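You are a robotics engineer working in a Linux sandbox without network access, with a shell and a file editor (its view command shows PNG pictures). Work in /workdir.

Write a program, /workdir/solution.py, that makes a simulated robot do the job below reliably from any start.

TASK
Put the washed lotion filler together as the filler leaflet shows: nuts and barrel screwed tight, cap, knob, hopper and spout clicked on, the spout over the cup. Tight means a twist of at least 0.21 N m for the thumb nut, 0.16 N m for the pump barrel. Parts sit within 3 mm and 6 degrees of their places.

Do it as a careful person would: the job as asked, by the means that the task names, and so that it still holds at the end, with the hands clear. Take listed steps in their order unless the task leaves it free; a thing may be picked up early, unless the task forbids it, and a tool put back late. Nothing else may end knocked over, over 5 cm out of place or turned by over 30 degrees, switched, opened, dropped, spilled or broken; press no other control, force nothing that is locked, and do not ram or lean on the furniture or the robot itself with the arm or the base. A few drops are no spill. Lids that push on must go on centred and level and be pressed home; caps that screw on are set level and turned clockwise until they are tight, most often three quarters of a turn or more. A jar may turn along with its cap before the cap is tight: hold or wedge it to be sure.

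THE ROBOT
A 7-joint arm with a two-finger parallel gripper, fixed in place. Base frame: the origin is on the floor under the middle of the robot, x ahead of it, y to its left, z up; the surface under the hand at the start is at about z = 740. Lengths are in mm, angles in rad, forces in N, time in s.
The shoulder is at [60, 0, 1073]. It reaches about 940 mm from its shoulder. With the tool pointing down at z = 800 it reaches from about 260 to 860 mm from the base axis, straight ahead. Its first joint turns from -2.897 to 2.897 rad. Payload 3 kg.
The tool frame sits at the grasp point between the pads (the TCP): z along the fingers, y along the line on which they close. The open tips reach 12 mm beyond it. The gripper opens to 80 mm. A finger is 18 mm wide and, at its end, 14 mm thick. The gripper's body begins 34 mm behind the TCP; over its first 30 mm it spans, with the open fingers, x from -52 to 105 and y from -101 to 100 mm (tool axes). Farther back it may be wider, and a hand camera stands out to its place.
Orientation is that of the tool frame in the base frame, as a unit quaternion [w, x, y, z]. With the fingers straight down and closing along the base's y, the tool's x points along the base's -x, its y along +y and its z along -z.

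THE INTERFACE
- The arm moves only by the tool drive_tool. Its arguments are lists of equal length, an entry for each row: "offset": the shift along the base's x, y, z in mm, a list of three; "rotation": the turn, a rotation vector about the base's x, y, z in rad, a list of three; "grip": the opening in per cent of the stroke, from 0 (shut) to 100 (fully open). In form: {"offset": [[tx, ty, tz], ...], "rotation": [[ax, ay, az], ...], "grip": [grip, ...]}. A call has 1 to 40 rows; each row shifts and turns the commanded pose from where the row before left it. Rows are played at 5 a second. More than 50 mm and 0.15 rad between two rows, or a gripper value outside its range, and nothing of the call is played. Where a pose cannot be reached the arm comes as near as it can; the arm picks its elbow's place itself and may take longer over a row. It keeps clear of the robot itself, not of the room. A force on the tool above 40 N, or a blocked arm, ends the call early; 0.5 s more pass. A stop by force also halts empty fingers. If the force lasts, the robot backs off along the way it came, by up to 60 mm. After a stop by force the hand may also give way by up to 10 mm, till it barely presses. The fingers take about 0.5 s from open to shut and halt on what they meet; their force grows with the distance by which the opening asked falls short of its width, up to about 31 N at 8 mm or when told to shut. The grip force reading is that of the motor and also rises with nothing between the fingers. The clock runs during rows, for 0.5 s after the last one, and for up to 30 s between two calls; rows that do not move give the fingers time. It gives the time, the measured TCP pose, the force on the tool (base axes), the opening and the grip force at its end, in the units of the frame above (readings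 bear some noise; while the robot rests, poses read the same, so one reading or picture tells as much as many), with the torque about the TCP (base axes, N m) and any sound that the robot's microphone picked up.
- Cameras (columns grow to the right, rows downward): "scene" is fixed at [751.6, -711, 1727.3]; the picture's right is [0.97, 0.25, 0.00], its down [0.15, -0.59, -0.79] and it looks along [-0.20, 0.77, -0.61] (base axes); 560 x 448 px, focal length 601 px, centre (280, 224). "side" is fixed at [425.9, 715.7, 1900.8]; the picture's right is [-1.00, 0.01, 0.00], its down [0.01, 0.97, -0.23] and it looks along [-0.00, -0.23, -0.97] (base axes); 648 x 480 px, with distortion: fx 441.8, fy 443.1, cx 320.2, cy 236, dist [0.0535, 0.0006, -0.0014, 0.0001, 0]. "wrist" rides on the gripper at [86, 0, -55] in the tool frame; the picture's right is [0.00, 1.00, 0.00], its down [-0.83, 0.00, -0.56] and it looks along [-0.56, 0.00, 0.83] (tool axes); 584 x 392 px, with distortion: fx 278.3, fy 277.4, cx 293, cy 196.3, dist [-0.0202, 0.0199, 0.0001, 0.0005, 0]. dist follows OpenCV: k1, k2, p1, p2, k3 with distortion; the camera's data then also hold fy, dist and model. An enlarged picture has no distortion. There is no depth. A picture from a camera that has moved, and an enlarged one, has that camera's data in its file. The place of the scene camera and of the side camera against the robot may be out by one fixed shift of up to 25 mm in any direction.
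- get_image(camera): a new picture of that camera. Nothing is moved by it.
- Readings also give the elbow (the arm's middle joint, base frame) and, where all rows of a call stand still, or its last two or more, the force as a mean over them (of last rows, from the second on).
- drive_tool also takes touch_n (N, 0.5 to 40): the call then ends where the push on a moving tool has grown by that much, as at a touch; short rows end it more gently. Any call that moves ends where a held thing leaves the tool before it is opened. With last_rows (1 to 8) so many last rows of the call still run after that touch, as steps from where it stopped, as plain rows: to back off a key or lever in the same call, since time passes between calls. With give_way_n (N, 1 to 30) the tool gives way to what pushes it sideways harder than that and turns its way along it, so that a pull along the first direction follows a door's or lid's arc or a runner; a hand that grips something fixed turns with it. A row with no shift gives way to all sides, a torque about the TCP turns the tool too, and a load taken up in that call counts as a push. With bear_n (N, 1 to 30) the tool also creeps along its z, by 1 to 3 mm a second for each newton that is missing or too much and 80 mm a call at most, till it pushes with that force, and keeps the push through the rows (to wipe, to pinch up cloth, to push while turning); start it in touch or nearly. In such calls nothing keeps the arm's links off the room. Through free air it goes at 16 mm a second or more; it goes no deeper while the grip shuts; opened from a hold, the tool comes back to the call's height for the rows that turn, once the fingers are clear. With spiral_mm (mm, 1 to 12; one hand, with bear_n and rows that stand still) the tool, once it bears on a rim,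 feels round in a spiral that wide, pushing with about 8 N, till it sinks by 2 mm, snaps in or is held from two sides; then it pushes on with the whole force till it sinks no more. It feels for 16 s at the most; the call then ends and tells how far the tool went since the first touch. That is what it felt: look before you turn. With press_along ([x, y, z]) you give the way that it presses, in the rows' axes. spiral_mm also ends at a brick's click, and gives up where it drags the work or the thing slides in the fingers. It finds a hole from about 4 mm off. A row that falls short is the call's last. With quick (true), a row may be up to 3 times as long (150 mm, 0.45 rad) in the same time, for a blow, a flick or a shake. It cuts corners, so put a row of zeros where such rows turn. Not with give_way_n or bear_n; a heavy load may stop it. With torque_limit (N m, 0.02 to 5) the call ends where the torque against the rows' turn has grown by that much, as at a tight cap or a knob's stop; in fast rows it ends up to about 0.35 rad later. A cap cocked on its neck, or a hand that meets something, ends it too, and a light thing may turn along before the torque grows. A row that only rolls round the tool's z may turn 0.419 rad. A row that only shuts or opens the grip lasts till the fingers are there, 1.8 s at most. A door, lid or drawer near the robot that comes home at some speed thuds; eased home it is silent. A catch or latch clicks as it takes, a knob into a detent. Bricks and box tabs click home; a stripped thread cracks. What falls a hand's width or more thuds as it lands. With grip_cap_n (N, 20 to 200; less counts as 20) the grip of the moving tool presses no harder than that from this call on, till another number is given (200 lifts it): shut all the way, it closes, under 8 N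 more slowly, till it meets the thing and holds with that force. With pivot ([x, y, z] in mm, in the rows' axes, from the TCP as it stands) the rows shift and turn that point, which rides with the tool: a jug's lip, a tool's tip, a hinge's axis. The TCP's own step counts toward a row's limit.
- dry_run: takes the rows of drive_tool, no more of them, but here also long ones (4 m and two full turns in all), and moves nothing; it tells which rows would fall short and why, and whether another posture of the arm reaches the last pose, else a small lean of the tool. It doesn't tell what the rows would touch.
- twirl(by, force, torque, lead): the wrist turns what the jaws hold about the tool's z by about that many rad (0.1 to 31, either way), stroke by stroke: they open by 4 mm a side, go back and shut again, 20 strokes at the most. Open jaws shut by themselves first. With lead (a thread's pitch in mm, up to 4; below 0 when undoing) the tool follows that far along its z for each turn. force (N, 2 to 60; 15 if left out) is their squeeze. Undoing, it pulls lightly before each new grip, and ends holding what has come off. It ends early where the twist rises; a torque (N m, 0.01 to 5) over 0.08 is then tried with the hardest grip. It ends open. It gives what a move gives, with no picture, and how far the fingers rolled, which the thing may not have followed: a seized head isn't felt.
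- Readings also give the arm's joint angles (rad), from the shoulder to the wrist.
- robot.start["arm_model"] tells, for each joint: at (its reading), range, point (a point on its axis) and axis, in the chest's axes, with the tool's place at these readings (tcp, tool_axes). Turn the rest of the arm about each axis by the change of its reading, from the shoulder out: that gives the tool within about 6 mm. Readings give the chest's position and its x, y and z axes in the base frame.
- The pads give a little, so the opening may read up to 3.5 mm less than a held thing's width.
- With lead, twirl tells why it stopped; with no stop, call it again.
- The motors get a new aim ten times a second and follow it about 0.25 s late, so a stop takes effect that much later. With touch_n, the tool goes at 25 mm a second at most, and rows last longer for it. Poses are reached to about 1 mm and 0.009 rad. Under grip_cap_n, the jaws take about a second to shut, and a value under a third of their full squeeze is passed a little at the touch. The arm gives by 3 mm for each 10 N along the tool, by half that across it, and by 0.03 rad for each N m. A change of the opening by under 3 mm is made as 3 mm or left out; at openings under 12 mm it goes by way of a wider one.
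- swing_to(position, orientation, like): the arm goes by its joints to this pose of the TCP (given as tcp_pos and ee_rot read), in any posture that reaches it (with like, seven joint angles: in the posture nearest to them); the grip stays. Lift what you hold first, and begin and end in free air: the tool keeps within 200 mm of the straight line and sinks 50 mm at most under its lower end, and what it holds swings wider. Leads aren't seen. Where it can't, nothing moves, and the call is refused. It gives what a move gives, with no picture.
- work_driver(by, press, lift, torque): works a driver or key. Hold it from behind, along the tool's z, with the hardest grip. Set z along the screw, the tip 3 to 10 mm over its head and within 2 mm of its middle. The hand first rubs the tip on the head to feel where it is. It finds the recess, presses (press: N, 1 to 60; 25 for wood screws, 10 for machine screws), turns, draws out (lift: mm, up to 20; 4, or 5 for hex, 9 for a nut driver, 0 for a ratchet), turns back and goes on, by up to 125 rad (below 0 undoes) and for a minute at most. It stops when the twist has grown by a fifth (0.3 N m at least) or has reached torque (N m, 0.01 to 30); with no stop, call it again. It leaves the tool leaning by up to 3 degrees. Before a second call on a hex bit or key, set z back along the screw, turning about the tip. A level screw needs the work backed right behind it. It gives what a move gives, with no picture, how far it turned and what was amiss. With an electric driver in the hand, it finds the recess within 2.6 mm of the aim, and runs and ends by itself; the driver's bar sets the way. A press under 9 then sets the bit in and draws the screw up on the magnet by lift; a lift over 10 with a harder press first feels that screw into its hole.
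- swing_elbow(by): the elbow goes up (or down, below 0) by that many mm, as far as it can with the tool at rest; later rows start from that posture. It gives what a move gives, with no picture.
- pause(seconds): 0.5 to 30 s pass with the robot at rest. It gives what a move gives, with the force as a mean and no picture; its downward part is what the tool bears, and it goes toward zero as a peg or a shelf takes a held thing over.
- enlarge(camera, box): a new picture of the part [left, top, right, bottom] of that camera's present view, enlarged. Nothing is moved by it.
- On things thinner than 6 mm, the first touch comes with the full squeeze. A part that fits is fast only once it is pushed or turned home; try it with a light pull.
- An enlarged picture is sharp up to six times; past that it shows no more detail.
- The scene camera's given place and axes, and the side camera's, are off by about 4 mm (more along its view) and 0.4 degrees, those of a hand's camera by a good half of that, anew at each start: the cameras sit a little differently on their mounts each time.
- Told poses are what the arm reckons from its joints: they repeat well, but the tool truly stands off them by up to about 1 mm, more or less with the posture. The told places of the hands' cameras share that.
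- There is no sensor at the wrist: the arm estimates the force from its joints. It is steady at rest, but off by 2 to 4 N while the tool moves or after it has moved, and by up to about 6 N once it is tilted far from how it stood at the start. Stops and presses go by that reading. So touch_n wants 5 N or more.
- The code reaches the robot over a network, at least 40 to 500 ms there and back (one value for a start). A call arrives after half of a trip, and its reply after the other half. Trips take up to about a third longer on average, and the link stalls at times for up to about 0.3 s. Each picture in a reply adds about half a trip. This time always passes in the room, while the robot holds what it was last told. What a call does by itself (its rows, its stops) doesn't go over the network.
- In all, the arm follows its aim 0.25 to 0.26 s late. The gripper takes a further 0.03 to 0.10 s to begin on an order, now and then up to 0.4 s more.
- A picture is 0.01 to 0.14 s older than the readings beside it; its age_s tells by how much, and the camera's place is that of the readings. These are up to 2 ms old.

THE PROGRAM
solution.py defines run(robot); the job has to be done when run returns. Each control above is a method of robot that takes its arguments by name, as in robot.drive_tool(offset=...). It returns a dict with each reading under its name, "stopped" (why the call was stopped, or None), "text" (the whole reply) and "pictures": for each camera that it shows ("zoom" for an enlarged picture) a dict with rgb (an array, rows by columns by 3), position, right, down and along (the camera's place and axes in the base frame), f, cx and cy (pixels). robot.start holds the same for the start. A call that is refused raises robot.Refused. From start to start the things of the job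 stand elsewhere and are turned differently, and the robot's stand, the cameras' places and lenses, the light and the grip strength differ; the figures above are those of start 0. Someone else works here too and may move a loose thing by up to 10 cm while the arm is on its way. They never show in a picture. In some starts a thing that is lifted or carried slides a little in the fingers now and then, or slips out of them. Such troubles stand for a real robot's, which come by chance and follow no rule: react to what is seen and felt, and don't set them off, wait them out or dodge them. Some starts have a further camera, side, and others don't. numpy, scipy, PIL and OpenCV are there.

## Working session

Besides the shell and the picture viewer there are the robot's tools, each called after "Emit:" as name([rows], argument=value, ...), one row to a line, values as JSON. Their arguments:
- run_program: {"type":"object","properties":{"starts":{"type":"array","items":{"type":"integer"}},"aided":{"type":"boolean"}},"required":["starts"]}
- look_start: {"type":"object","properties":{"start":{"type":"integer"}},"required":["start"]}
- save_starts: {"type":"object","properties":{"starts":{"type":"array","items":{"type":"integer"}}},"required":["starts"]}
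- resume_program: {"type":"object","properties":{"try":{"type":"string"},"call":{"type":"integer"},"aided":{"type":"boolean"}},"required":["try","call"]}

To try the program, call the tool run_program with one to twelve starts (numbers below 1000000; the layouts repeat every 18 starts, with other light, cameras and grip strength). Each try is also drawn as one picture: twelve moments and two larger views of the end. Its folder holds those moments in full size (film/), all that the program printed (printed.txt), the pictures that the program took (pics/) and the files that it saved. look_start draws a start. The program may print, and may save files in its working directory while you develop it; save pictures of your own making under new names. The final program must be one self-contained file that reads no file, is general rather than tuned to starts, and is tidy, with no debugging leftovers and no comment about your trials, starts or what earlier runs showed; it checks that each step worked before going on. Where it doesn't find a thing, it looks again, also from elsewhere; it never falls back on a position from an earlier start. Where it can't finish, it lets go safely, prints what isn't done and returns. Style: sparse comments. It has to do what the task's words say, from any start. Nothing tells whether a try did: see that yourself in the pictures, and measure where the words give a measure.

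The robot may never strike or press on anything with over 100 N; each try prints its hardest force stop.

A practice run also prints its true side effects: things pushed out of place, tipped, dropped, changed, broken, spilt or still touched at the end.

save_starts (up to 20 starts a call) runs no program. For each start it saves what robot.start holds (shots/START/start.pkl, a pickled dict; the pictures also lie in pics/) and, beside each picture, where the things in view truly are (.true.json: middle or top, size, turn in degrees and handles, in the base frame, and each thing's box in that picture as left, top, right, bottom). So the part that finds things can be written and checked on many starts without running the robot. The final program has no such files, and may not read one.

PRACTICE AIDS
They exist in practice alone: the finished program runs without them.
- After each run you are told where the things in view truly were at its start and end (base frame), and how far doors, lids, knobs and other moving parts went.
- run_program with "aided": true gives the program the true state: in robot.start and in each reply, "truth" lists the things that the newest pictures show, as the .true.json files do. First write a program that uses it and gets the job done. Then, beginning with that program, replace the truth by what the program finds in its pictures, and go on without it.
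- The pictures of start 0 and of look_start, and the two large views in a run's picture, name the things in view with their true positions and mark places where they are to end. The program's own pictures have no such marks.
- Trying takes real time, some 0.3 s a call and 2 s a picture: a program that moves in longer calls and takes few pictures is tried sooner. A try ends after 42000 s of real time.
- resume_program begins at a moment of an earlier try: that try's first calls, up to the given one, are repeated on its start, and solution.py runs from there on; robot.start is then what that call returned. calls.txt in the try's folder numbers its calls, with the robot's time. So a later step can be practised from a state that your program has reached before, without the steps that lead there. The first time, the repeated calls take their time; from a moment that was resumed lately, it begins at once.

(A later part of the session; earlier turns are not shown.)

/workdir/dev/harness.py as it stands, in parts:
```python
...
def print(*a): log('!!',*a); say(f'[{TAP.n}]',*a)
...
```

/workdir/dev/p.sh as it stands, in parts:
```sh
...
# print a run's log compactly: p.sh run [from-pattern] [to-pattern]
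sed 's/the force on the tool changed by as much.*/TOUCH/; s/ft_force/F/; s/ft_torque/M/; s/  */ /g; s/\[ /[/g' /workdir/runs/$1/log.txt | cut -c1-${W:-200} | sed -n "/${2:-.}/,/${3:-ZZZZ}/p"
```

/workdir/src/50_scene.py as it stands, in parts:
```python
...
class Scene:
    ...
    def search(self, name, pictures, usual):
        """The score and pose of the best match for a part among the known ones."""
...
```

```bash
cd /workdir && cat src/35_find.py
```

```text
# ---------------------------------------------------------------- finding parts anywhere in a picture

# Ranges of log(red / green), log(blue / green) and brightness.
TINTS = {"grey": ((-0.13, 0.06), (-0.08, 0.15), (0.0, 1.0)), "white": ((-0.1, 0.06), (-0.07, 0.09), (0.7, 1.0)),
         "black": ((-0.13, 0.06), (-0.04, 0.16), (0.0, 0.55)), "cream": ((-0.05, 0.09), (-0.25, -0.04), (0.45, 1.0)),
         "gold": ((0.0, 0.3), (-2.0, -0.2), (0.3, 1.0)), "red": ((0.28, 2.0), (-0.22, 0.15), (0.3, 1.0)),
         "green": ((-2.0, -0.2), (-2.0, -0.07), (0.2, 1.0)), "blue": ((-2.0, -0.18), (0.15, 2.0), (0.4, 1.0)),
         "brass": ((0.0, 0.6), (-4.0, -0.48), (0.25, 1.0))}


class Features:
    """A picture from above as edge pixels, a field of edge directions (complex, angles doubled), and colours."""

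    def __init__(self, view):
        self.view = view
        shade = view.light ** (1 / 2.4)
        self.colour = np.dstack([np.log(shade[..., [0, 2]] / shade[..., 1:2]), shade.max(axis=2)])
        gx, gy = (cv2.Sobel(np.log(shade + 0.15), cv2.CV_32F, *order) / 8 for order in ((1, 0), (0, 1)))
        field = -((gx - 1j * gy) ** 2).sum(axis=2) * np.exp(2j * bearing(view.camera[:3, 0]))
        field, size = np.dstack([field.real, field.imag]).astype(np.float32), np.abs(field)[..., None].astype(np.float32)
        self.field = cv2.GaussianBlur(field / (size + 0.02 ** 2), (0, 0), 1.0)
        self.field[[0, -1]] = self.field[:, [0, -1]] = 0
        ys, xs = np.nonzero(cv2.Canny(np.int16(gx * 2000), np.int16(gy * 2000), 36, 60))
        gentle = cv2.GaussianBlur(field / np.sqrt(size + 1e-9), (0, 0), 2.5)[ys, xs] @ [1, 1j]
        strongest = np.argsort(-np.abs(gentle))[:12000:2]
        self.pixels, self.yaws = np.c_[xs, ys][strongest], np.angle(gentle[strongest]) / 2

    def at(self, image, points, rows):
        """Samples of the image at points laid out at each row's place and yaw."""
        x, y, z = points.T
        o = np.zeros(len(points))
        terms = np.array([[o + 1, o, o], [o, o + 1, o], [o, o, o + 1], [x, y, o], [-y, x, o], [o, o, z]])
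        camera = self.view.camera
        terms = np.einsum("kim,ij->kjm", terms, camera[:3, :3]).reshape(6, -1).astype(np.float32)
        factors = np.c_[rows[:, :3] - camera[:3, 3], np.cos(rows[:, 3]), np.sin(rows[:, 3]), np.ones(len(rows))]
        u, v, w = np.split(factors.astype(np.float32) @ terms, 3, axis=1)
        w = np.float32(self.view.f) / np.maximum(w, 1)
        cx, cy = np.float32(self.view.centre)
        return cv2.remap(image, u * w + cx, v * w + cy, cv2.INTER_LINEAR, borderMode=cv2.BORDER_REPLICATE)


class Pattern:
    """What a part looks like from above when it rests in a certain way."""

    def __init__(self, kind, R):
        shape = SHAPES[kind]
        rest = pose(-R @ shape.middle, R)
        self.rest = rest = shape.rested(rest, 0.0) if R[2, 2] < 0.9 else np.eye(4)
        self.symmetry = SYMMETRY[kind] if abs(R[2, 2]) > 0.9 else 1
        skin = apply(rest, shape.skin)
        eye = apply(inv(rest), skin.mean(axis=0) + EZ * 500)
        rows = shape.contour(eye)
        rows = rows[~shape.hides(rows[:, :3], eye)]
        rows[:, 6] = np.where(rows[:, 6] < 0, 0.8, rows[:, 6])
        points, along = apply(rest, rows[:, :3]), rows[:, 3:6] @ rest[:3, :3].T
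        total = np.cumsum(rows[:, 6] * (np.abs(along[:, 2]) < 0.7))
        chosen = np.searchsorted(total, (np.arange(80) + 0.5) / 80 * total[-1])
        self.points, self.yaws = points[chosen], np.arctan2(along[chosen, 1], along[chosen, 0])
        strong = np.flatnonzero(rows[chosen, 6] >= 0.9 * rows[chosen, 6].max())
        self.anchors = strong[np.linspace(0, len(strong) - 1, 2 if self.symmetry > 2 else 7).astype(int)]
        ground = np.random.default_rng(0).uniform(skin.min(axis=0), skin.max(axis=0), (1500, 3)) * [1, 1, 0] - EZ
        shares = shape.crossings(apply(inv(rest), ground), eye, -1.3)
        spots = ground + shares.max(axis=0)[:, None] * (apply(rest, eye) - ground)
        walls = np.linalg.norm(apply(inv(rest), spots)[:, :2], axis=1) > shape.bore
        tints = np.where(shares.any(axis=0) & walls, np.array(shape.tints)[shares.argmax(axis=0)], "")
        groups = [np.resize(np.flatnonzero(tints == tint), 6) for tint in sorted(set(tints) - {""})]
        self.spots = spots[np.concatenate(groups)]
        self.ranges = np.array([TINTS[tint] for tint in tints[np.concatenate(groups)]])

    def tinted(self, features, rows):
        """How well the colours agree with the part laid at each row's place and yaw, from 0 to 1."""
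        colour = features.at(features.colour, self.spots, rows)
        beyond = np.maximum(self.ranges[..., 0] - colour, colour - self.ranges[..., 1]) / [0.1, 0.1, 0.2]
        return np.clip(1 - beyond.max(axis=2), 0, 1).reshape(len(rows), -1, 6).mean(axis=2).prod(axis=1)

    def edged(self, features, rows, every=1):
        """How well the edges agree, likewise."""
        field = features.at(features.field, self.points[::every], rows).view(np.complex64)[..., 0]
        return np.real((field * np.exp(-2j * self.yaws[::every]).astype(np.complex64)).mean(axis=1) * np.exp(-2j * rows[:, 3]))

    def proposals(self, features, floor):
        """Rows of place, yaw, colour score and score: each edge pixel proposes the part with an edge there."""
        found = []
        for (x, y, z), yaw in zip(self.points[self.anchors], self.yaws[self.anchors]):
            on, yaws = features.view.on_plane(features.pixels, floor + z), features.yaws - yaw
            back = (x + 1j * y) * np.exp(1j * yaws)
            rows = np.vstack([np.c_[on - np.c_[side * back.real, side * back.imag, z + 0 * yaws], yaws + turn]
                              for side, turn in ((1, 0), (-1, np.pi))])
            found.append(rows[np.argsort(-self.edged(features, rows, 7))[:200]])
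        rows = np.vstack(found)
        tinted = 0.3 + 0.7 * self.tinted(features, rows)
        return np.c_[rows, tinted, tinted * self.edged(features, rows)]

    def peaks(self, pictures, floor):
        """Poses with their colour scores and scores, from the likeliest on."""
        rows = np.vstack([self.proposals(features, floor) for features in pictures])
        rows = rows[np.argsort(-rows[:, 5])]
        while len(rows) and rows[0, 5] > 0.25:
            yield pose(rows[0, :3], rot(EZ * rows[0, 3])) @ self.rest, rows[0, 4], rows[0, 5]
            alike = np.abs(wrap((rows[:, 3] - rows[0, 3]) * self.symmetry)) < 0.4 * self.symmetry
            rows = rows[~alike | (np.linalg.norm(rows[:, :2] - rows[0, :2], axis=1) > 12)]


@functools.lru_cache(None)
def patterns(kind, usual):
    """The ways in which a part is usually found, or else those in which it may have fallen."""
    tips = [0, 1, -1] if kind == "spout" else [0, 1] if kind in ("barrel", "hopper") else [0]
    if not usual:
        tips = [] if kind in ("base", "tray", "spout") else [2] if len(tips) > 1 or kind == "gasket" else [1, 2]
    axis = EX if kind in STRIPS else EY
    return [Pattern(kind, rot(axis * tip * np.pi / 2)) for tip in tips]
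```

```bash
cd /workdir && awk -F'[][ ]' '$2>=228 && $2<=350' runs/038_start112/log.txt | grep -v -e travel -e trim | sed 's/the force on the tool changed by as much.*/TOUCH/; s/  */ /g' | cut -c1-190; cat runs/03[168]_*/log.txt | python3 -c "
import sys,re,collections,numpy as np
D=collections.defaultdict(list)
for l in sys.stdin:
    m=re.search(r'(confirm|sight) ([a-z]+).*score ([\d.]+)',l)
    if m: D[m[1],m[2]].append(float(m[3]))
for k in sorted(D): print(k,len(D[k]),np.percentile(D[k],[0,10,50]).round(2))" | paste - - | column -t -s$'\t'
```

```text
[230 387s] gripped cover 27.6 32.2 off [ 0.33 0.18 -0.04] [-1.62 -0.9 1.23]
[232 389s] in hand cover [ 0.53 -0.04 0.06] [0.33 0.23 0.06] score 0.89 seen 0.62
[239 400s] target base [-10. -71. 20.] [ 71. -10. 20.] moved [ 0.02 0.11 -0.15] yaw -53.16 score 0.81 seen 0.37
[243 406s] in hand cover [-0.01 0.01 0.02] [ 0.1 -0.02 0.01] score 0.90 seen 0.62
[246 411s] sink gap -0.84 off [-0.2 0.07] [-3.3 -3.7 3.4]
[250 416s] confirm cover [-0. -0.55 0.25] [ 1.25 -0.52 0.13] score 0.84 seen 0.79
[250 416s] truth cover [412.0, 491.0, 796.0] [783.0, 809.0] yaw -53.0 tilt 0 
[250 416s] base 0.84 -> 0.86 [-0.12 -0.33 -0.09] 0.02
[250 416s] confirm cover [-0. -0.55 0.25] [ 1.25 -0.52 0.13] score 0.84 seen 0.79
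[250 416s] truth cover [412.0, 491.0, 796.0] [783.0, 809.0] yaw -53.0 tilt 0 
[250 416s] !! cover: the cover does not sit in its place
[278 452s] base 0.77 -> 0.81 [-0.83 -0.69 -0.16] -0.19
[278 452s] survey: stray [] missing []
[278 452s] truth cover [412.0, 491.0, 796.0] [783.0, 809.0] yaw -53.0 tilt 0 
[280 462s] plan cover merit 0.85 seat (array([ 0. , 0. , 24.8]), 0.0, [12.000000000000004, 12.000000000000004], [0.85])
[283 471s] sight cover [411.36 490.89 782.14] z[ 0.04 -0.46 100. ] yaw-53.1 moved [ 0.76 -0.6 0.01] score 0.82 seen 0.77
[285 474s] sight cover [411.37 490.71 782.36] z[ 0.1 -0.35 100. ] yaw-53.1 moved [ 0.01 -0.18 0.21] score 0.86 seen 0.77
[290 482s] gripped cover 27.6 32.0 off [-0.09 -0.13 -0.06] [-1.52 -1.34 1.48]
[292 484s] in hand cover [ 0.16 -0.02 0.02] [-0.1 0.55 0.27] score 0.90 seen 0.62
[293 486s] > drive_tool {} | ft_force: [-1.1, -1.5, -1.4] opening: 0.0 stopped in row 2: the held thing left the tool; the commanded pose is now the measured one
[293 486s] !! cover: the cover slipped out of the fingers
[321 522s] base 0.63 -> 0.63 [-0.44 -0.21 -0.01] -0.21
[321 522s] doubtful cover 0.00 0.60 [422.17 491.36 808.32] z[ 56.53 43.03 -70.37] yaw126.9
[321 522s] survey: stray ['cover'] missing [] cover [422.17 491.36 808.32] z[ 56.53 43.03 -70.37] yaw126.9
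[321 522s] truth cover [412.0, 491.0, 796.0] [783.0, 809.0] yaw -53.0 tilt 0 
[323 537s] plan cover merit 0.00 seat None
[323 537s] !! cover: there is no hold on the cover
[349 567s] base 0.68 -> 0.70 [-0.5 -0.37 -0.07] -0.15
[349 567s] doubtful cover 0.00 0.47 None
[349 567s] survey: stray ['cover'] missing ['cover']
[349 567s] truth cover [412.0, 491.0, 796.0] [783.0, 809.0] yaw -53.0 tilt 0 
[349 567s] !! cover: the cover is not to be seenbash: column: command not found
```

```bash
cd /workdir && wc -l src/*.py && cat src/00_head.py src/10_shape.py src/20_parts.py
```

```text
    98 src/00_head.py
   155 src/10_shape.py
   132 src/20_parts.py
   204 src/30_fit.py
   111 src/35_find.py
   233 src/40_arm.py
   176 src/50_scene.py
   346 src/60_plan.py
   375 src/70_work.py
   171 src/80_job.py
  2001 total
"""Assemble the hand lotion filler in the order of its leaflet.

Every part is found by fitting its known shape to pictures of the wrist camera, gripped where
a model of the hand and arm has room, measured again in the fingers, and set down by feel.
"""
import contextlib
import copy
import functools
import itertools

import cv2
import numpy as np
from scipy.spatial import ConvexHull, cKDTree
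from scipy.spatial.transform import Rotation

TABLE = 740.0
TRAY = TABLE + 5.0
EX, EY, EZ = np.eye(3)


class Failed(Exception):
    """A step did not work out."""


# ---------------------------------------------------------------- geometry

def unit(v):
    v = np.asarray(v, float)
    return v / np.maximum(np.linalg.norm(v, axis=-1, keepdims=True), 1e-12)


def rot(v):
    return Rotation.from_rotvec(np.asarray(v, float)).as_matrix()


def rotvec(R):
    return Rotation.from_matrix(R).as_rotvec()


def pose(p=(0, 0, 0), R=np.eye(3)):
    T = np.eye(4)
    T[:3, :3], T[:3, 3] = R, p
    return T


def inv(T):
    return pose(-T[:3, :3].T @ T[:3, 3], T[:3, :3].T)


def apply(T, points):
    return np.asarray(points, float) @ T[:3, :3].T + T[:3, 3]


def shifted(T, d):
    return pose(T[:3, 3] + d, T[:3, :3])


def backed(tool, distance):
    return shifted(tool, -distance * tool[:3, 2])


def turned(T, w, about=None):
    """T turned by the rotation vector w about a point (its own origin by default)."""
    c = T[:3, 3] if about is None else np.asarray(about, float)
    R = rot(w)
    return pose(c + R @ (T[:3, 3] - c), R @ T[:3, :3])


def heading(angle):
    return np.array([np.cos(angle), np.sin(angle), 0.0])


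def bearing(v):
    return float(np.arctan2(v[1], v[0]))


def wrap(angle):
    return (angle + np.pi) % (2 * np.pi) - np.pi


def angle_between(a, b):
    return float(np.arctan2(np.linalg.norm(np.cross(a, b)), np.dot(a, b)))


def swing(a, b):
    """The shortest rotation vector that takes direction a to direction b."""
    return unit(np.cross(a, b)) * angle_between(a, b)


def across(axis):
    u = unit(np.cross(axis, EX if abs(axis[0]) < 0.9 else EY))
    return u, np.cross(axis, u)


def fingers_down(yaw, lean=0.0):
    """Tool axes with the camera looking towards yaw; lean > 0 swings the fingertips that way."""
    return rot(EZ * yaw) @ rot(-EY * lean) @ np.diag([-1.0, 1.0, -1.0])

# ---------------------------------------------------------------- shapes

SIDES = 20


class Shape:
    """A part as convex solids (for hiding and clearance) and as edges (for fitting).

    An edge of negative weight is the bright streak by which a polished tube shows from afar.
    From close by that streak can pass for an outline, so fits start from each of the turns.
    """

    def __init__(self, tint="grey"):
        self.tint, self.tints, self.bore, self.turns = tint, [], 0.0, (0.0,)
        self.faces = np.zeros((0, SIDES + 2, 4))
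        self.skin = np.zeros((0, 3))
        self.edges = np.zeros((0, 7))
        self.limbs = []

    def paint(self, tint):
        self.tint = tint
        return self

    def _solid(self, normals, through, skin):
        self.tints.append(self.tint)
        planes = np.c_[normals, -np.sum(normals * through, axis=1)]
        self.faces = np.concatenate([self.faces, np.resize(planes, (1, SIDES + 2, 4))])
        self.skin = np.concatenate([self.skin, skin])
        return self

    def line(self, a, b, weight=1.0, step=3.0):
        a, b = np.asarray(a, float), np.asarray(b, float)
        n = int(np.clip(np.linalg.norm(b - a) / step + 0.37, 3, 36))
        t = (np.arange(n)[:, None] + 0.5) / n
        rows = np.c_[a + t * (b - a), np.tile(unit(b - a), (n, 1)), np.full(n, weight)]
        self.edges = np.concatenate([self.edges, rows])
        return self

    def ring(self, centre, r, axis=EZ, weight=1.0):
        u, v = across(axis)
        n = 20 if r < 6.7 else 32 if r < 13.3 else 48
        t = np.arange(n)[:, None] * 2 * np.pi / n
        rows = np.c_[centre + r * (np.cos(t) * u + np.sin(t) * v), np.cos(t) * v - np.sin(t) * u, np.full(n, weight)]
        self.edges = np.concatenate([self.edges, rows])
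        return self

    def outline(self, corners, weight=1.0):
        for a, b in zip(corners, corners[1:] + corners[:1]):
            self.line(a, b, weight)
        return self

    def cone(self, a, b, ra, rb, weight=1.0):
        a, b = np.asarray(a, float), np.asarray(b, float)
        axis, length = unit(b - a), np.linalg.norm(b - a)
        u, v = across(axis)
        t = np.arange(SIDES)[:, None] * 2 * np.pi / SIDES
        out = np.cos(t) * u + np.sin(t) * v
        normals = np.vstack([unit(out * length + axis * (ra - rb)), -axis, axis])
        through = np.vstack([a + out * ra * np.cos(np.pi / SIDES), a, b])
        skin = [a + s * (b - a) + out[::1 if ra + rb > 13 else 2] * (ra + s * (rb - ra))
                for s in np.linspace(0, 1, int(length / 7) + 2)]
        if weight and length > 2.2:
            self.limbs.append((a, b, ra, rb, weight))
        return self._solid(normals, through, np.vstack(skin + [a, b]))

    def box(self, low, high, T=np.eye(4), weight=0.0):
        low, high = np.asarray(low, float), np.asarray(high, float)
        axes = [np.linspace(a, b, int((b - a) / 8) + 2) for a, b in zip(low, high)]
        grid = np.stack(np.meshgrid(*axes, indexing="ij"), -1).reshape(-1, 3)
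        grid = grid[np.any((grid == low) | (grid == high), axis=1)]
        if weight:
            corners = [(low[0], low[1]), (high[0], low[1]), (high[0], high[1]), (low[0], high[1])]
            self.outline([(x, y, high[2]) for x, y in corners], weight)
            self.outline([(x, y, low[2]) for x, y in corners], weight * 0.3)
            if high[2] - low[2] > 12:
                for x, y in corners:
                    self.line((x, y, low[2]), (x, y, high[2]), weight)
        normals = np.vstack([-np.eye(3), np.eye(3)]) @ T[:3, :3].T
        return self._solid(normals, apply(T, [low] * 3 + [high] * 3), apply(T, grid))

    def lathe(self, profile, at=(0, 0), limbs=1.0):
        """A body of revolution from rows of (radius, height, weight of the ring there)."""
        for (r0, z0, _), (r1, z1, _) in zip(profile, profile[1:]):
            if z1 > z0:
                self.cone((*at, z0), (*at, z1), r0, r1, limbs)
        for r, z, weight in profile:
            if weight:
                self.ring(np.array([*at, z]), r, weight=weight)
        return self

    def add(self, other, offset):
        self.faces = np.concatenate([self.faces, other.faces - np.eye(4)[3] * (other.faces[..., :3] @ offset)[..., None]])
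        self.skin = np.concatenate([self.skin, other.skin + offset])
        self.edges = np.concatenate([self.edges, other.edges + np.r_[offset, np.zeros(4)]])
        self.limbs += [(a + offset, b + offset, *rest) for a, b, *rest in other.limbs]
        return self

    def contour(self, eye):
        """Edge points, tangents and weights, with the outlines of round sides seen from eye."""
        sides = Shape()
        for a, b, ra, rb, weight in self.limbs:
            axis, length = unit(b - a), np.linalg.norm(b - a)
            h = (eye - a) @ axis
            out = eye - a - h * axis
            c = (ra + (rb - ra) * h / length) / max(np.linalg.norm(out), 1e-6)
            if abs(c) < 0.98:
                out = unit(out)
                side = np.sqrt(1 - c * c) * np.cross(axis, out)
                streak = weight < 0 and np.linalg.norm(eye - a) > 260
                for d in (c * out + side, c * out - side):
                    sides.line(a + ra * d, b + rb * d, weight if weight > 0 else 0.2 if streak else 0.7, step=2.0)
                if streak:
                    sides.line(a + ra * out, b + rb * out, weight, step=2.0)
        return np.concatenate([self.edges, sides.edges])

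    def crossings(self, points, eye, grow=-0.25):
        """For each solid, the share of each point's way to eye at which it leaves the solid, or 0."""
        shares = np.zeros((len(self.faces), len(points)))
        for k, planes in enumerate(self.faces):
            at = points @ planes[:, :3].T + planes[:, 3] - grow
            end = planes[:, :3] @ eye + planes[:, 3] - grow
            t = at / np.where(at == end, 1e-9, at - end)
            enter = np.where(at > 0, np.where(end > 0, 2.0, t), 0.0).max(axis=1)
            leave = np.where((at <= 0) & (end > 0), t, 1.0).min(axis=1)
            shares[k] = leave * (enter < leave)
        return shares

    def hides(self, points, eye, grow=-0.25):
        return self.crossings(points, eye, grow).any(axis=0)

    def hull(self):
        return ConvexHull(self.skin).equations

    def middle(self):
        return (self.skin.min(axis=0) + self.skin.max(axis=0)) / 2

    def balance(self):
        return self.skin.mean(axis=0)

    def rested(self, T, floor):
        """The pose T tipped onto the side that is under its middle, and set down at the height floor."""
        normals = self.hull[:, :3]
        side = normals[np.argmax(normals @ T[2, :3] / (normals @ self.balance + self.hull[:, 3]))]
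        T = turned(T, swing(T[:3, :3] @ side, -EZ), apply(T, self.middle))
        return shifted(T, EZ * (floor - apply(T, self.skin)[:, 2].min()))

    def distance(self, points):
        """A lower bound on each point's distance from the shape, below zero inside it."""
        flat = self.faces.reshape(-1, 4).astype(np.float32)
        d = flat[:, :3] @ np.asarray(points, np.float32).T + flat[:, 3:]
        return d.reshape(len(self.faces), SIDES + 2, -1).max(axis=1).min(axis=0)

# ---------------------------------------------------------------- the parts (mm; origin under the middle, z up)

STUD_X, PORT_X, ROW_Y = 100.0, 55.0, 40.0
RING = np.array([55.0, -35.0])
PLATE = 11.0


def base_shape():
    s = Shape("white").box([-125, -75, 0], [125, 75, 9.4])
    s.outline([(-124.4, -74.4, 9.7), (124.4, -74.4, 9.7), (124.4, 74.4, 9.7), (-124.4, 74.4, 9.7)], 0.4)
    s.outline([(-100, -60, 11.1), (0, -60, 11.1), (0, -30, 11.1), (-100, -30, 11.1)])
    for x in (-STUD_X, STUD_X):
        s.lathe([(4, 10, 0), (4, 73.5, 0.3), (2.75, 75, 0.6)], (x, ROW_Y))
    for r, z, weight in ((26.4, 15.3, 0.7), (27.2, 16.6, 0.7), (30.5, 16.6, 0.7)):
        s.ring(np.array([*RING, z]), r, weight=weight)
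    s.skin = np.vstack([s.skin, s.edges[-48:, :3]])
    return s


def strip_shape(tint, height, holes):
    s = Shape(tint).box([-115, -25, 0], [115, 25, height], weight=1.0)
    for x, r in holes:
        for side in {x, -x}:
            s.ring(np.array([side, 0, height]), r)
    return s


def cover_shape():
    s = strip_shape("white", 10.4, [(STUD_X, 4.6)])
    for tint, x, r, top in (("green", -PORT_X, 12, 22.5), ("grey", 0, 14.1, 22.5), ("gold", PORT_X, 8, 26.5)):
        s.paint(tint).lathe([(r, 10.4, 0.5), (r, top - 1.2, 0.3), (r - 1, top, 0.3), (3.7, top, 1)], (x, 0))
    return s


def barrel_shape():
    s = Shape().lathe([(18.7, 0, 1), (18.7, 16, 0)])
    s.bore = 16.3
    s.paint("cream").lathe([(19, 16, 1), (19, 94.3, 0.7), (15.7, 95, 0.3), (14.4, 93.8, 0.5)])
    for z in range(28, 79, 10):
        s.ring(EZ * z, 19.05, weight=0.4)
    return s.ring(np.zeros(3), 15.2, weight=0.5)


def spout_shape():
    s = Shape("brass").lathe([(12, 0, 1), (12, 30.1, 1), (4.8, 34.6, 0.3)], limbs=1.5)
    s.balance, s.turns = np.array([0, -14, 25.0]), (0.0, -0.05, 0.05, -0.11, 0.11)
    s.ring(np.zeros(3), 8.6, weight=0.4).paint("grey")
    quarter = np.linspace(0, np.pi / 2, 4)
    path = [(0, 0, 34.6)] + [(0, 12.5 * (np.cos(t) - 1), 49.6 + 12.5 * np.sin(t)) for t in quarter]
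    path += [(0, -62.5 - 12.5 * np.sin(t), 49.6 + 12.5 * np.cos(t)) for t in quarter] + [(0, -75, 36)]
    for a, b in zip(path, path[1:]):
        s.cone(a, b, 4.5, 4.5, -1.5)
    return s.ring(np.array([0, -75, 36.0]), 4.5)


def tray_shape():
    s = Shape().box([-142, -157, -2], [142, 157, 3])
    s.skin = s.skin[:0]
    for side in (1, -1):
        T = pose(R=np.diag([side, side, 1.0]))
        s.box([142, -160, 8.5], [145, 160, 9], T).box([-145, 157, 8.5], [145, 160, 9], T)
        for x, y in ((144.6, 159.5), (141.7, 156.6)):
            s.line((side * x, -148, 9.3), (side * x, 148, 9.3)).line((-133, side * y, 9.3), (133, side * y, 9.3))
    return s


def rack_shape():
    """The pegs and the piston's socket on one of the trays."""
    s = Shape()
    for at, r, top in (((92, 114), 7.5, 19), ((-92, 110), 11, 18), ((0, 10), 17, 13)):
        s.lathe([(r, 5, 0), (r, top, 1)], at)
    return s


def lathe(tint, *profile):
    return Shape(tint).lathe(profile)


SHAPES = {
    "base": base_shape(),
    "block": strip_shape("white", 28, [(STUD_X, 4.7), (PORT_X, 12), (0, 6.9)]),
    "valve": lathe("blue", (10.3, 0, 0), (11.3, 2, 0.6), (11.3, 7, 1), (6, 9, 1), (6, 28, 0.6), (5.1, 29, 0.6)),
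    "gasket": strip_shape("red", 4.1, [(STUD_X, 4.6), (PORT_X, 7.9), (0, 7.9)]),
    "cover": cover_shape(),
    "nut": lathe("black", (10, 0, 0), (10, 5, 0), (14.7, 5.3, 0.3), (14.7, 16, 0.3), (14.25, 17, 0.8), (4.4, 17, 1.5)),
    "barrel": barrel_shape(),
    "piston": lathe("grey", (14, 0, 0.3), (14, 18.7, 1), (5, 18.7, 0.3), (5, 133.8, 0.5), (3.8, 135, 1)),
    "cap": lathe("black", (22.5, 0, 1), (22.5, 17, 0.6), (21.6, 18, 0.6), (5.75, 18, 1.5)),
    "collar": lathe("gold", (12, 0, 1), (12, 16.1, 1), (6.35, 16.1, 1)),
    "knob": lathe("red", (10, 0, 0.2), (10, 11.4, 0), (16, 11.4, 1), (16, 23.4, 1), (13.25, 27, 1)),
    "cup": lathe("grey", (25.5, 0, 1), (25.9, 22, 1), (23.8, 22, 1)),
    "spout": spout_shape(),
    "hopper": lathe("green", (16, 0, 1), (16, 16, 0)).paint("grey").lathe([(16, 16, 1), (29, 42, 0), (29, 110, 0.4), (27.8, 110, 1.6)]),
    "lid": lathe("green", (27, 0, 0), (27, 7, 0), (29.5, 7, 0.5), (29.5, 10.3, 1), (9, 14, 0.6), (9, 29, 0.6), (8, 30, 0.6)),
    "tray": tray_shape(),
    "rack": rack_shape(),
    "rails": Shape().box([-88, -82, 5], [-76, 82, 13]).box([76, -82, 5], [88, 82, 13]),
}
# The parts that go over both studs, with the heights of their undersides and tops in the stack.
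STRIPS = {"block": (PLATE, 39), "gasket": (39, 43.1), "cover": (43.1, 53.5)}
FIXTURES = ("tray 1", "tray 2", "rack", "rails")
# How many turns about its axis leave a part looking the same; the round ones are tried in 24.
SYMMETRY = {**dict.fromkeys(SHAPES, 24), "base": 1, "cover": 1, "spout": 1, "block": 2, "gasket": 2, "tray": 2}

# The hand in tool axes: low corner, high corner, pitch about the box's middle.
HAND = [((-21, -102, -52), (21, 102, -35), 0), ((-25, -103, -70), (25, 103, -52), 0),
        ((-29, -103, -88), (29, 103, -70), 0), ((-32, -103, -127), (32, 103, -88), 0),
        ((-44, -44, -165), (44, 44, -102), 0), ((-32, -105, -150), (32, 105, -100), 0),
        ((-53, -17, -89), (-25, 17, -46), 0), ((81, -13, -79), (107, 13, -53), -0.6),
        ((27, -6, -87), (93, 6, -75), -0.44)]
FINGER = [((-9, 0, -7), (9, 14.5, 12)), ((-10.5, 7, -13), (10.5, 19, -5)),
          ((-10.5, 10, -22), (10.5, 25, -13)), ((-10.5, 1, -40), (10.5, 27, -22))]


@functools.lru_cache(None)
def finger_shape(opening):
    s = Shape()
    for side in (1, -1):
        for low, high in FINGER:
            s.box(low, high, pose([0, side * opening / 2, 0], np.diag([side, side, 1.0])))
    return s


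def pad_shape(opening):
    """The edges of the finger pads that the wrist camera sees."""
    s = Shape()
    for side in (1, -1):
        for a, b in (((8.5, 9.4, -5.8), (8.5, 9.4, 7.7)), ((8.5, 3, 8.7), (8.5, 12, 8.7)),
                     ((-8.5, 3, -6.8), (-8.5, 7, -6.8)), ((7.5, 8.05, -6.8), (-7.5, 8.05, -6.8))):
            s.line(*(np.array([x, side * (opening / 2 + y), z + 1.3]) for x, y, z in (a, b)), step=0.7)
    return s
```

```bash
cd /workdir && cat src/30_fit.py src/35_find.py
```

```text
# ---------------------------------------------------------------- fitting shapes to pictures

LINEAR = (((np.arange(256) + 14) / 269) ** 2.4).astype(np.float32)


class View:
    """One undistorted picture of the wrist camera, with the tool pose at which it was taken."""

    def __init__(self, picture, tool, mount, opening):
        self.rgb = np.ascontiguousarray(picture["rgb"])
        self.f = float(picture["f"])
        self.centre = np.array([picture["cx"], picture["cy"]], float) - 0.5
        self.size = np.array(self.rgb.shape[1::-1])
        self.tool, self.mount, self.opening, self.loads = tool, mount, opening, []
        self.light = cv2.GaussianBlur(LINEAR[self.rgb], (0, 0), 0.9)

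    @property
    def camera(self):
        return self.tool @ self.mount

    def project(self, points):
        v = apply(inv(self.camera), points)
        return self.centre + self.f * v[..., :2] / np.maximum(v[..., 2:], 1e-3)

    def scale(self, point):
        """Pixels per millimetre at a point."""
        return self.f / max(apply(inv(self.camera), point)[2], 20.0)

    def inside(self, pixels, margin=2):
        return np.all((pixels > margin) & (pixels < self.size - 1 - margin), axis=-1)

    def rays(self, pixels):
        pixels = np.asarray(pixels, float)
        v = np.concatenate([(pixels - self.centre) / self.f, np.ones(pixels.shape[:-1] + (1,))], -1)
        return v @ self.camera[:3, :3].T

    def on_plane(self, pixels, z):
        eye, d = self.camera[:3, 3], self.rays(pixels)
        return eye + d * (z - eye[2]) / np.minimum(d[..., 2:], -1e-3)

    def hidden(self, points, others=(), fingers=True):
        eye = self.camera[:3, 3]
        hidden = ~self.inside(self.project(points))
        blockers = [(shape, T, 0.6) for shape, T in others] + [(shape, self.tool @ T, 1.5) for shape, T in self.loads]
        if fingers:
            blockers.append((finger_shape(round(self.opening)), self.tool, 0.8))
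        for shape, T, grow in blockers:
            back = inv(T)
            hidden |= shape.hides(apply(back, points), apply(back, eye), grow)
        return hidden


def sample(image, pixels):
    """Bilinear samples of an image at an array of pixel places."""
    flat = np.ascontiguousarray(pixels, np.float32).reshape(-1, 2)
    n = len(flat)
    if not n:
        return np.zeros(pixels.shape[:-1] + image.shape[2:], image.dtype)
    grid = np.resize(flat, (n // 512 + 1, 512, 2))
    out = cv2.remap(image, grid, None, cv2.INTER_LINEAR, borderMode=cv2.BORDER_REPLICATE)
    return out.reshape((-1,) + image.shape[2:])[:n].reshape(pixels.shape[:-1] + image.shape[2:])


class Trace:
    """The visible edge points of a shape in one view, and the picture's edges next to them."""

    def __init__(self, view, shape, T, others=(), fingers=True):
        self.view = view
        eye = apply(inv(T), view.camera[:3, 3])
        rows = shape.contour(eye)
        rows = rows[~shape.hides(rows[:, :3], eye)]
        rows[:, 6] *= np.linalg.norm(np.cross(rows[:, 3:6], unit(eye - rows[:, :3])), axis=1)
        self.total = np.abs(rows[:, 6]).sum()
        rows = rows[~view.hidden(apply(T, rows[:, :3]), others, fingers)]
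        self.points, self.weight, self.streak = rows[:, :3], np.abs(rows[:, 6]), rows[:, 6] < 0
        self.pixels = view.project(apply(T, self.points))
        self.along = unit(view.project(apply(T, self.points + 0.1 * rows[:, 3:6])) - self.pixels)
        self.normal, self.stride = self.along[:, ::-1] * [1, -1], np.where(self.streak, 3.0, 1.0)
        self.scale = view.scale(apply(T, shape.edges[:, :3].mean(axis=0)))

    def profile(self, reach):
        """Slope of the light, and its contrast, along each normal from -reach to reach strides."""
        s = np.arange(-reach - 1, reach + 2)[None, :, None, None] * self.stride[:, None, None, None]
        t = np.array([-2.0, 0.0, 2.0])[None, None, :, None]
        places = self.pixels[:, None, None] + s * self.normal[:, None, None] + t * self.along[:, None, None]
        light = sample(self.view.light, places).mean(axis=2)
        slope = (light[:, 2:] - light[:, :-2]) / 2
        level = light[:, 1:-1] * 0.7 + light[:, 1:-1].mean(axis=-1, keepdims=True) * 0.3 + 0.004
        slope, contrast = np.linalg.norm(slope, axis=-1), 56 * np.linalg.norm(slope / level ** 0.78, axis=-1)
        if self.streak.any():
            beside = np.array([-4.0, -1.3, 0, 1.3, 4.0])[:, None] * self.scale * self.normal[self.streak, None, None]
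            light = np.log(sample(self.view.light, places[self.streak, 1:-1, 1:2] + beside).mean(axis=-1) + 0.02)
            slope[self.streak] = light @ [-0.5, 0.33, 0.34, 0.33, -0.5]
            contrast[self.streak] = 25 * (light[..., 1:4].mean(axis=-1) - light[..., [0, 4]].max(axis=-1))
        return slope, contrast

    def search(self, reach):
        """Keep the three best edges within reach (pixels) of each point."""
        reach = int(np.ceil(reach)) + 1
        g, contrast = self.profile(reach)
        left, mid, right = g[:, :-2], g[:, 1:-1], g[:, 2:]
        peak = np.where((mid > left) & (mid >= right) & (contrast[:, 1:-1] > 1.5), contrast[:, 1:-1], 0.0)
        fine = 0.5 * (left - right) / np.minimum(left - 2 * mid + right, -1e-9)
        place = np.arange(1 - reach, reach) + np.clip(fine, -0.5, 0.5)
        best = np.argsort(-peak, axis=1)[:, :3]
        strength = np.take_along_axis(peak, best, 1)
        self.found = np.take_along_axis(place, best, 1)
        self.trust = strength / (strength + 4) * np.sqrt(strength / np.maximum(strength[:, :1], 1e-6))

    def offsets(self, T):
        moved = self.view.project(apply(T, self.points))
        return np.sum((moved - self.pixels) * self.normal, axis=1) / self.stride

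    def match(self, offsets, width):
        """Each point's miss to its likeliest edge, and the weight of that match."""
        miss = self.found - offsets[:, None]
        likely = self.trust / (1 + (miss / width) ** 2) ** 2
        k = np.argmax(likely, axis=1)[:, None]
        return np.take_along_axis(miss, k, 1)[:, 0], np.take_along_axis(likely, k, 1)[:, 0] * self.weight


def settle(traces, offsets_at, slack, start, width, rounds=4):
    """Robust Gauss-Newton on parameters x, each held to zero as tightly as its slack says."""
    x, slack = np.array(start, float), np.asarray(slack, float)
    free = np.flatnonzero(slack > 0)
    here = offsets_at(x)
    steps = np.minimum(slack, 1.0) * 1e-3
    slopes = [offsets_at(x + steps[k] * np.eye(len(x))[k]) for k in free]
    J = [np.stack([(s[i] - here[i]) / steps[k] for k, s in zip(free, slopes)], 1) for i in range(len(traces))]
    dx = np.zeros(len(free))
    for _ in range(rounds):
        H, g = np.diag(1 / slack[free] ** 2), -(x[free] + dx) / slack[free] ** 2
        for trace, at, j in zip(traces, here, J):
            miss, weight = trace.match(at + j @ dx, max(width * trace.scale, 0.8))
            weight = weight * 0.25 / (1 + (0.12 * trace.scale) ** 2)
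            H, g = H + (j.T * weight) @ j, g + j.T @ (weight * miss)
        dx = dx + np.linalg.solve(H, g)
    x[free] += dx
    return x


class Fit:
    def __init__(self, T, score, seen):
        self.T, self.score, self.seen = T, score, seen


def nudge(T, x, centre, axes=np.eye(3)):
    return shifted(turned(T, axes @ x[3:6], centre), axes @ x[:3])


def judge(shape, T, views, others=(), fingers=True):
    """The share of the shape's visible edges that the pictures bear out, and how much is visible."""
    hit = count = total = 0.0
    for view in views:
        trace = Trace(view, shape, T, others, fingers)
        total += trace.total
        if len(trace.points):
            width = max(0.45 * trace.scale, 1.45)
            trace.search(2 * width)
            near = np.exp(-0.5 * (trace.found / width) ** 2) * np.minimum(trace.trust / 0.55, 1.0)
            hit += near.max(axis=1) @ trace.weight
            count += trace.weight.sum()
    return Fit(T, hit / max(count, 12.0), count / max(total, 1e-6))


def fit_shape(shape, T, views, slack, others=(), reach=(3.0, 1.5, 0.8, 0.5), axes=np.eye(3), centre=None, hop=0.0):
    """Refine the pose T; slack says how far it may shift (mm) and turn (rad) along axes.

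    A poor fit is begun anew from a hop to each side.
    """
    centre = apply(T, shape.edges[:, :3].mean(axis=0)) if centre is None else centre

    def refine(T, x=np.zeros(6), reach=reach):
        for r in reach:
            traces = [Trace(view, shape, nudge(T, x, centre, axes), others) for view in views]
            traces = [t for t in traces if len(t.points) > 5]
            if not traces:
                break
            for t in traces:
                t.search(max(1.3 * r * t.scale, 2.5))
            x = settle(traces, lambda x: [t.offsets(nudge(T, x, centre, axes)) for t in traces], slack, x, 0.6 * r)
        return judge(shape, nudge(T, x, centre, axes), views, others)

    fits = [refine(T @ pose(R=rot(EZ * turn))) for turn in shape.turns]
    if hop and max(fit.score for fit in fits) < 0.75:
        fits += [refine(T, side * hop * np.eye(6)[k], reach[-3:]) for k in range(3) if slack[k] >= 1 for side in (1, -1)]
    return max(fits, key=lambda fit: fit.score + 0.02 * (fit is fits[0]))


def calibrate(mount, views):
    """Correct the camera's mount, which all views share, by views of the finger pads; tells how well they fit."""
    first, x = mount.copy(), np.zeros(6)

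    def offsets(x, traces):
        mount[:] = nudge(first, x, first[:3, 3])
        return [trace.offsets(trace.view.tool) for trace in traces]

    for r in (5, 3, 2, 1.2, 0.8, 0.5, 0.35):
        traces = [Trace(view, pad_shape(view.opening), view.tool, fingers=False) for view in views]
        for t in traces:
            t.search(max(1.3 * r * t.scale, 2.5))
        x = settle(traces, lambda x: offsets(x, traces), [3.0] * 3 + [0.005] * 3, x, 0.6 * r)
        offsets(x, [])
    return np.mean([judge(pad_shape(view.opening), view.tool, [view], fingers=False).score for view in views])
# ---------------------------------------------------------------- finding parts anywhere in a picture

# Ranges of log(red / green), log(blue / green) and brightness.
TINTS = {"grey": ((-0.13, 0.06), (-0.08, 0.15), (0.0, 1.0)), "white": ((-0.1, 0.06), (-0.07, 0.09), (0.7, 1.0)),
         "black": ((-0.13, 0.06), (-0.04, 0.16), (0.0, 0.55)), "cream": ((-0.05, 0.09), (-0.25, -0.04), (0.45, 1.0)),
         "gold": ((0.0, 0.3), (-2.0, -0.2), (0.3, 1.0)), "red": ((0.28, 2.0), (-0.22, 0.15), (0.3, 1.0)),
         "green": ((-2.0, -0.2), (-2.0, -0.07), (0.2, 1.0)), "blue": ((-2.0, -0.18), (0.15, 2.0), (0.4, 1.0)),
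         "brass": ((0.0, 0.6), (-4.0, -0.48), (0.25, 1.0))}


class Features:
    """A picture from above as edge pixels, a field of edge directions (complex, angles doubled), and colours."""

    def __init__(self, view):
        self.view = view
        shade = view.light ** (1 / 2.4)
        self.colour = np.dstack([np.log(shade[..., [0, 2]] / shade[..., 1:2]), shade.max(axis=2)])
        gx, gy = (cv2.Sobel(np.log(shade + 0.15), cv2.CV_32F, *order) / 8 for order in ((1, 0), (0, 1)))
        field = -((gx - 1j * gy) ** 2).sum(axis=2) * np.exp(2j * bearing(view.camera[:3, 0]))
        field, size = np.dstack([field.real, field.imag]).astype(np.float32), np.abs(field)[..., None].astype(np.float32)
        self.field = cv2.GaussianBlur(field / (size + 0.02 ** 2), (0, 0), 1.0)
        self.field[[0, -1]] = self.field[:, [0, -1]] = 0
        ys, xs = np.nonzero(cv2.Canny(np.int16(gx * 2000), np.int16(gy * 2000), 36, 60))
        gentle = cv2.GaussianBlur(field / np.sqrt(size + 1e-9), (0, 0), 2.5)[ys, xs] @ [1, 1j]
        strongest = np.argsort(-np.abs(gentle))[:12000:2]
        self.pixels, self.yaws = np.c_[xs, ys][strongest], np.angle(gentle[strongest]) / 2

    def at(self, image, points, rows):
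        """Samples of the image at points laid out at each row's place and yaw."""
        x, y, z = points.T
        o = np.zeros(len(points))
        terms = np.array([[o + 1, o, o], [o, o + 1, o], [o, o, o + 1], [x, y, o], [-y, x, o], [o, o, z]])
        camera = self.view.camera
        terms = np.einsum("kim,ij->kjm", terms, camera[:3, :3]).reshape(6, -1).astype(np.float32)
        factors = np.c_[rows[:, :3] - camera[:3, 3], np.cos(rows[:, 3]), np.sin(rows[:, 3]), np.ones(len(rows))]
        u, v, w = np.split(factors.astype(np.float32) @ terms, 3, axis=1)
        w = np.float32(self.view.f) / np.maximum(w, 1)
        cx, cy = np.float32(self.view.centre)
        return cv2.remap(image, u * w + cx, v * w + cy, cv2.INTER_LINEAR, borderMode=cv2.BORDER_REPLICATE)


class Pattern:
    """What a part looks like from above when it rests in a certain way."""

    def __init__(self, kind, R):
        shape = SHAPES[kind]
        rest = pose(-R @ shape.middle, R)
        self.rest = rest = shape.rested(rest, 0.0) if R[2, 2] < 0.9 else np.eye(4)
        self.symmetry = SYMMETRY[kind] if abs(R[2, 2]) > 0.9 else 1
        skin = apply(rest, shape.skin)
        eye = apply(inv(rest), skin.mean(axis=0) + EZ * 500)
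        rows = shape.contour(eye)
        rows = rows[~shape.hides(rows[:, :3], eye)]
        rows[:, 6] = np.where(rows[:, 6] < 0, 0.8, rows[:, 6])
        points, along = apply(rest, rows[:, :3]), rows[:, 3:6] @ rest[:3, :3].T
        total = np.cumsum(rows[:, 6] * (np.abs(along[:, 2]) < 0.7))
        chosen = np.searchsorted(total, (np.arange(80) + 0.5) / 80 * total[-1])
        self.points, self.yaws = points[chosen], np.arctan2(along[chosen, 1], along[chosen, 0])
        strong = np.flatnonzero(rows[chosen, 6] >= 0.9 * rows[chosen, 6].max())
        self.anchors = strong[np.linspace(0, len(strong) - 1, 2 if self.symmetry > 2 else 7).astype(int)]
        ground = np.random.default_rng(0).uniform(skin.min(axis=0), skin.max(axis=0), (1500, 3)) * [1, 1, 0] - EZ
        shares = shape.crossings(apply(inv(rest), ground), eye, -1.3)
        spots = ground + shares.max(axis=0)[:, None] * (apply(rest, eye) - ground)
        walls = np.linalg.norm(apply(inv(rest), spots)[:, :2], axis=1) > shape.bore
        tints = np.where(shares.any(axis=0) & walls, np.array(shape.tints)[shares.argmax(axis=0)], "")
        groups = [np.resize(np.flatnonzero(tints == tint), 6) for tint in sorted(set(tints) - {""})]
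        self.spots = spots[np.concatenate(groups)]
        self.ranges = np.array([TINTS[tint] for tint in tints[np.concatenate(groups)]])

    def tinted(self, features, rows):
        """How well the colours agree with the part laid at each row's place and yaw, from 0 to 1."""
        colour = features.at(features.colour, self.spots, rows)
        beyond = np.maximum(self.ranges[..., 0] - colour, colour - self.ranges[..., 1]) / [0.1, 0.1, 0.2]
        return np.clip(1 - beyond.max(axis=2), 0, 1).reshape(len(rows), -1, 6).mean(axis=2).prod(axis=1)

    def edged(self, features, rows, every=1):
        """How well the edges agree, likewise."""
        field = features.at(features.field, self.points[::every], rows).view(np.complex64)[..., 0]
        return np.real((field * np.exp(-2j * self.yaws[::every]).astype(np.complex64)).mean(axis=1) * np.exp(-2j * rows[:, 3]))

    def proposals(self, features, floor):
        """Rows of place, yaw, colour score and score: each edge pixel proposes the part with an edge there."""
        found = []
        for (x, y, z), yaw in zip(self.points[self.anchors], self.yaws[self.anchors]):
            on, yaws = features.view.on_plane(features.pixels, floor + z), features.yaws - yaw
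            back = (x + 1j * y) * np.exp(1j * yaws)
            rows = np.vstack([np.c_[on - np.c_[side * back.real, side * back.imag, z + 0 * yaws], yaws + turn]
                              for side, turn in ((1, 0), (-1, np.pi))])
            found.append(rows[np.argsort(-self.edged(features, rows, 7))[:200]])
        rows = np.vstack(found)
        tinted = 0.3 + 0.7 * self.tinted(features, rows)
        return np.c_[rows, tinted, tinted * self.edged(features, rows)]

    def peaks(self, pictures, floor):
        """Poses with their colour scores and scores, from the likeliest on."""
        rows = np.vstack([self.proposals(features, floor) for features in pictures])
        rows = rows[np.argsort(-rows[:, 5])]
        while len(rows) and rows[0, 5] > 0.25:
            yield pose(rows[0, :3], rot(EZ * rows[0, 3])) @ self.rest, rows[0, 4], rows[0, 5]
            alike = np.abs(wrap((rows[:, 3] - rows[0, 3]) * self.symmetry)) < 0.4 * self.symmetry
            rows = rows[~alike | (np.linalg.norm(rows[:, :2] - rows[0, :2], axis=1) > 12)]


@functools.lru_cache(None)
def patterns(kind, usual):
    """The ways in which a part is usually found, or else those in which it may have fallen."""
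    tips = [0, 1, -1] if kind == "spout" else [0, 1] if kind in ("barrel", "hopper") else [0]
    if not usual:
        tips = [] if kind in ("base", "tray", "spout") else [2] if len(tips) > 1 or kind == "gasket" else [1, 2]
    axis = EX if kind in STRIPS else EY
    return [Pattern(kind, rot(axis * tip * np.pi / 2)) for tip in tips]
```

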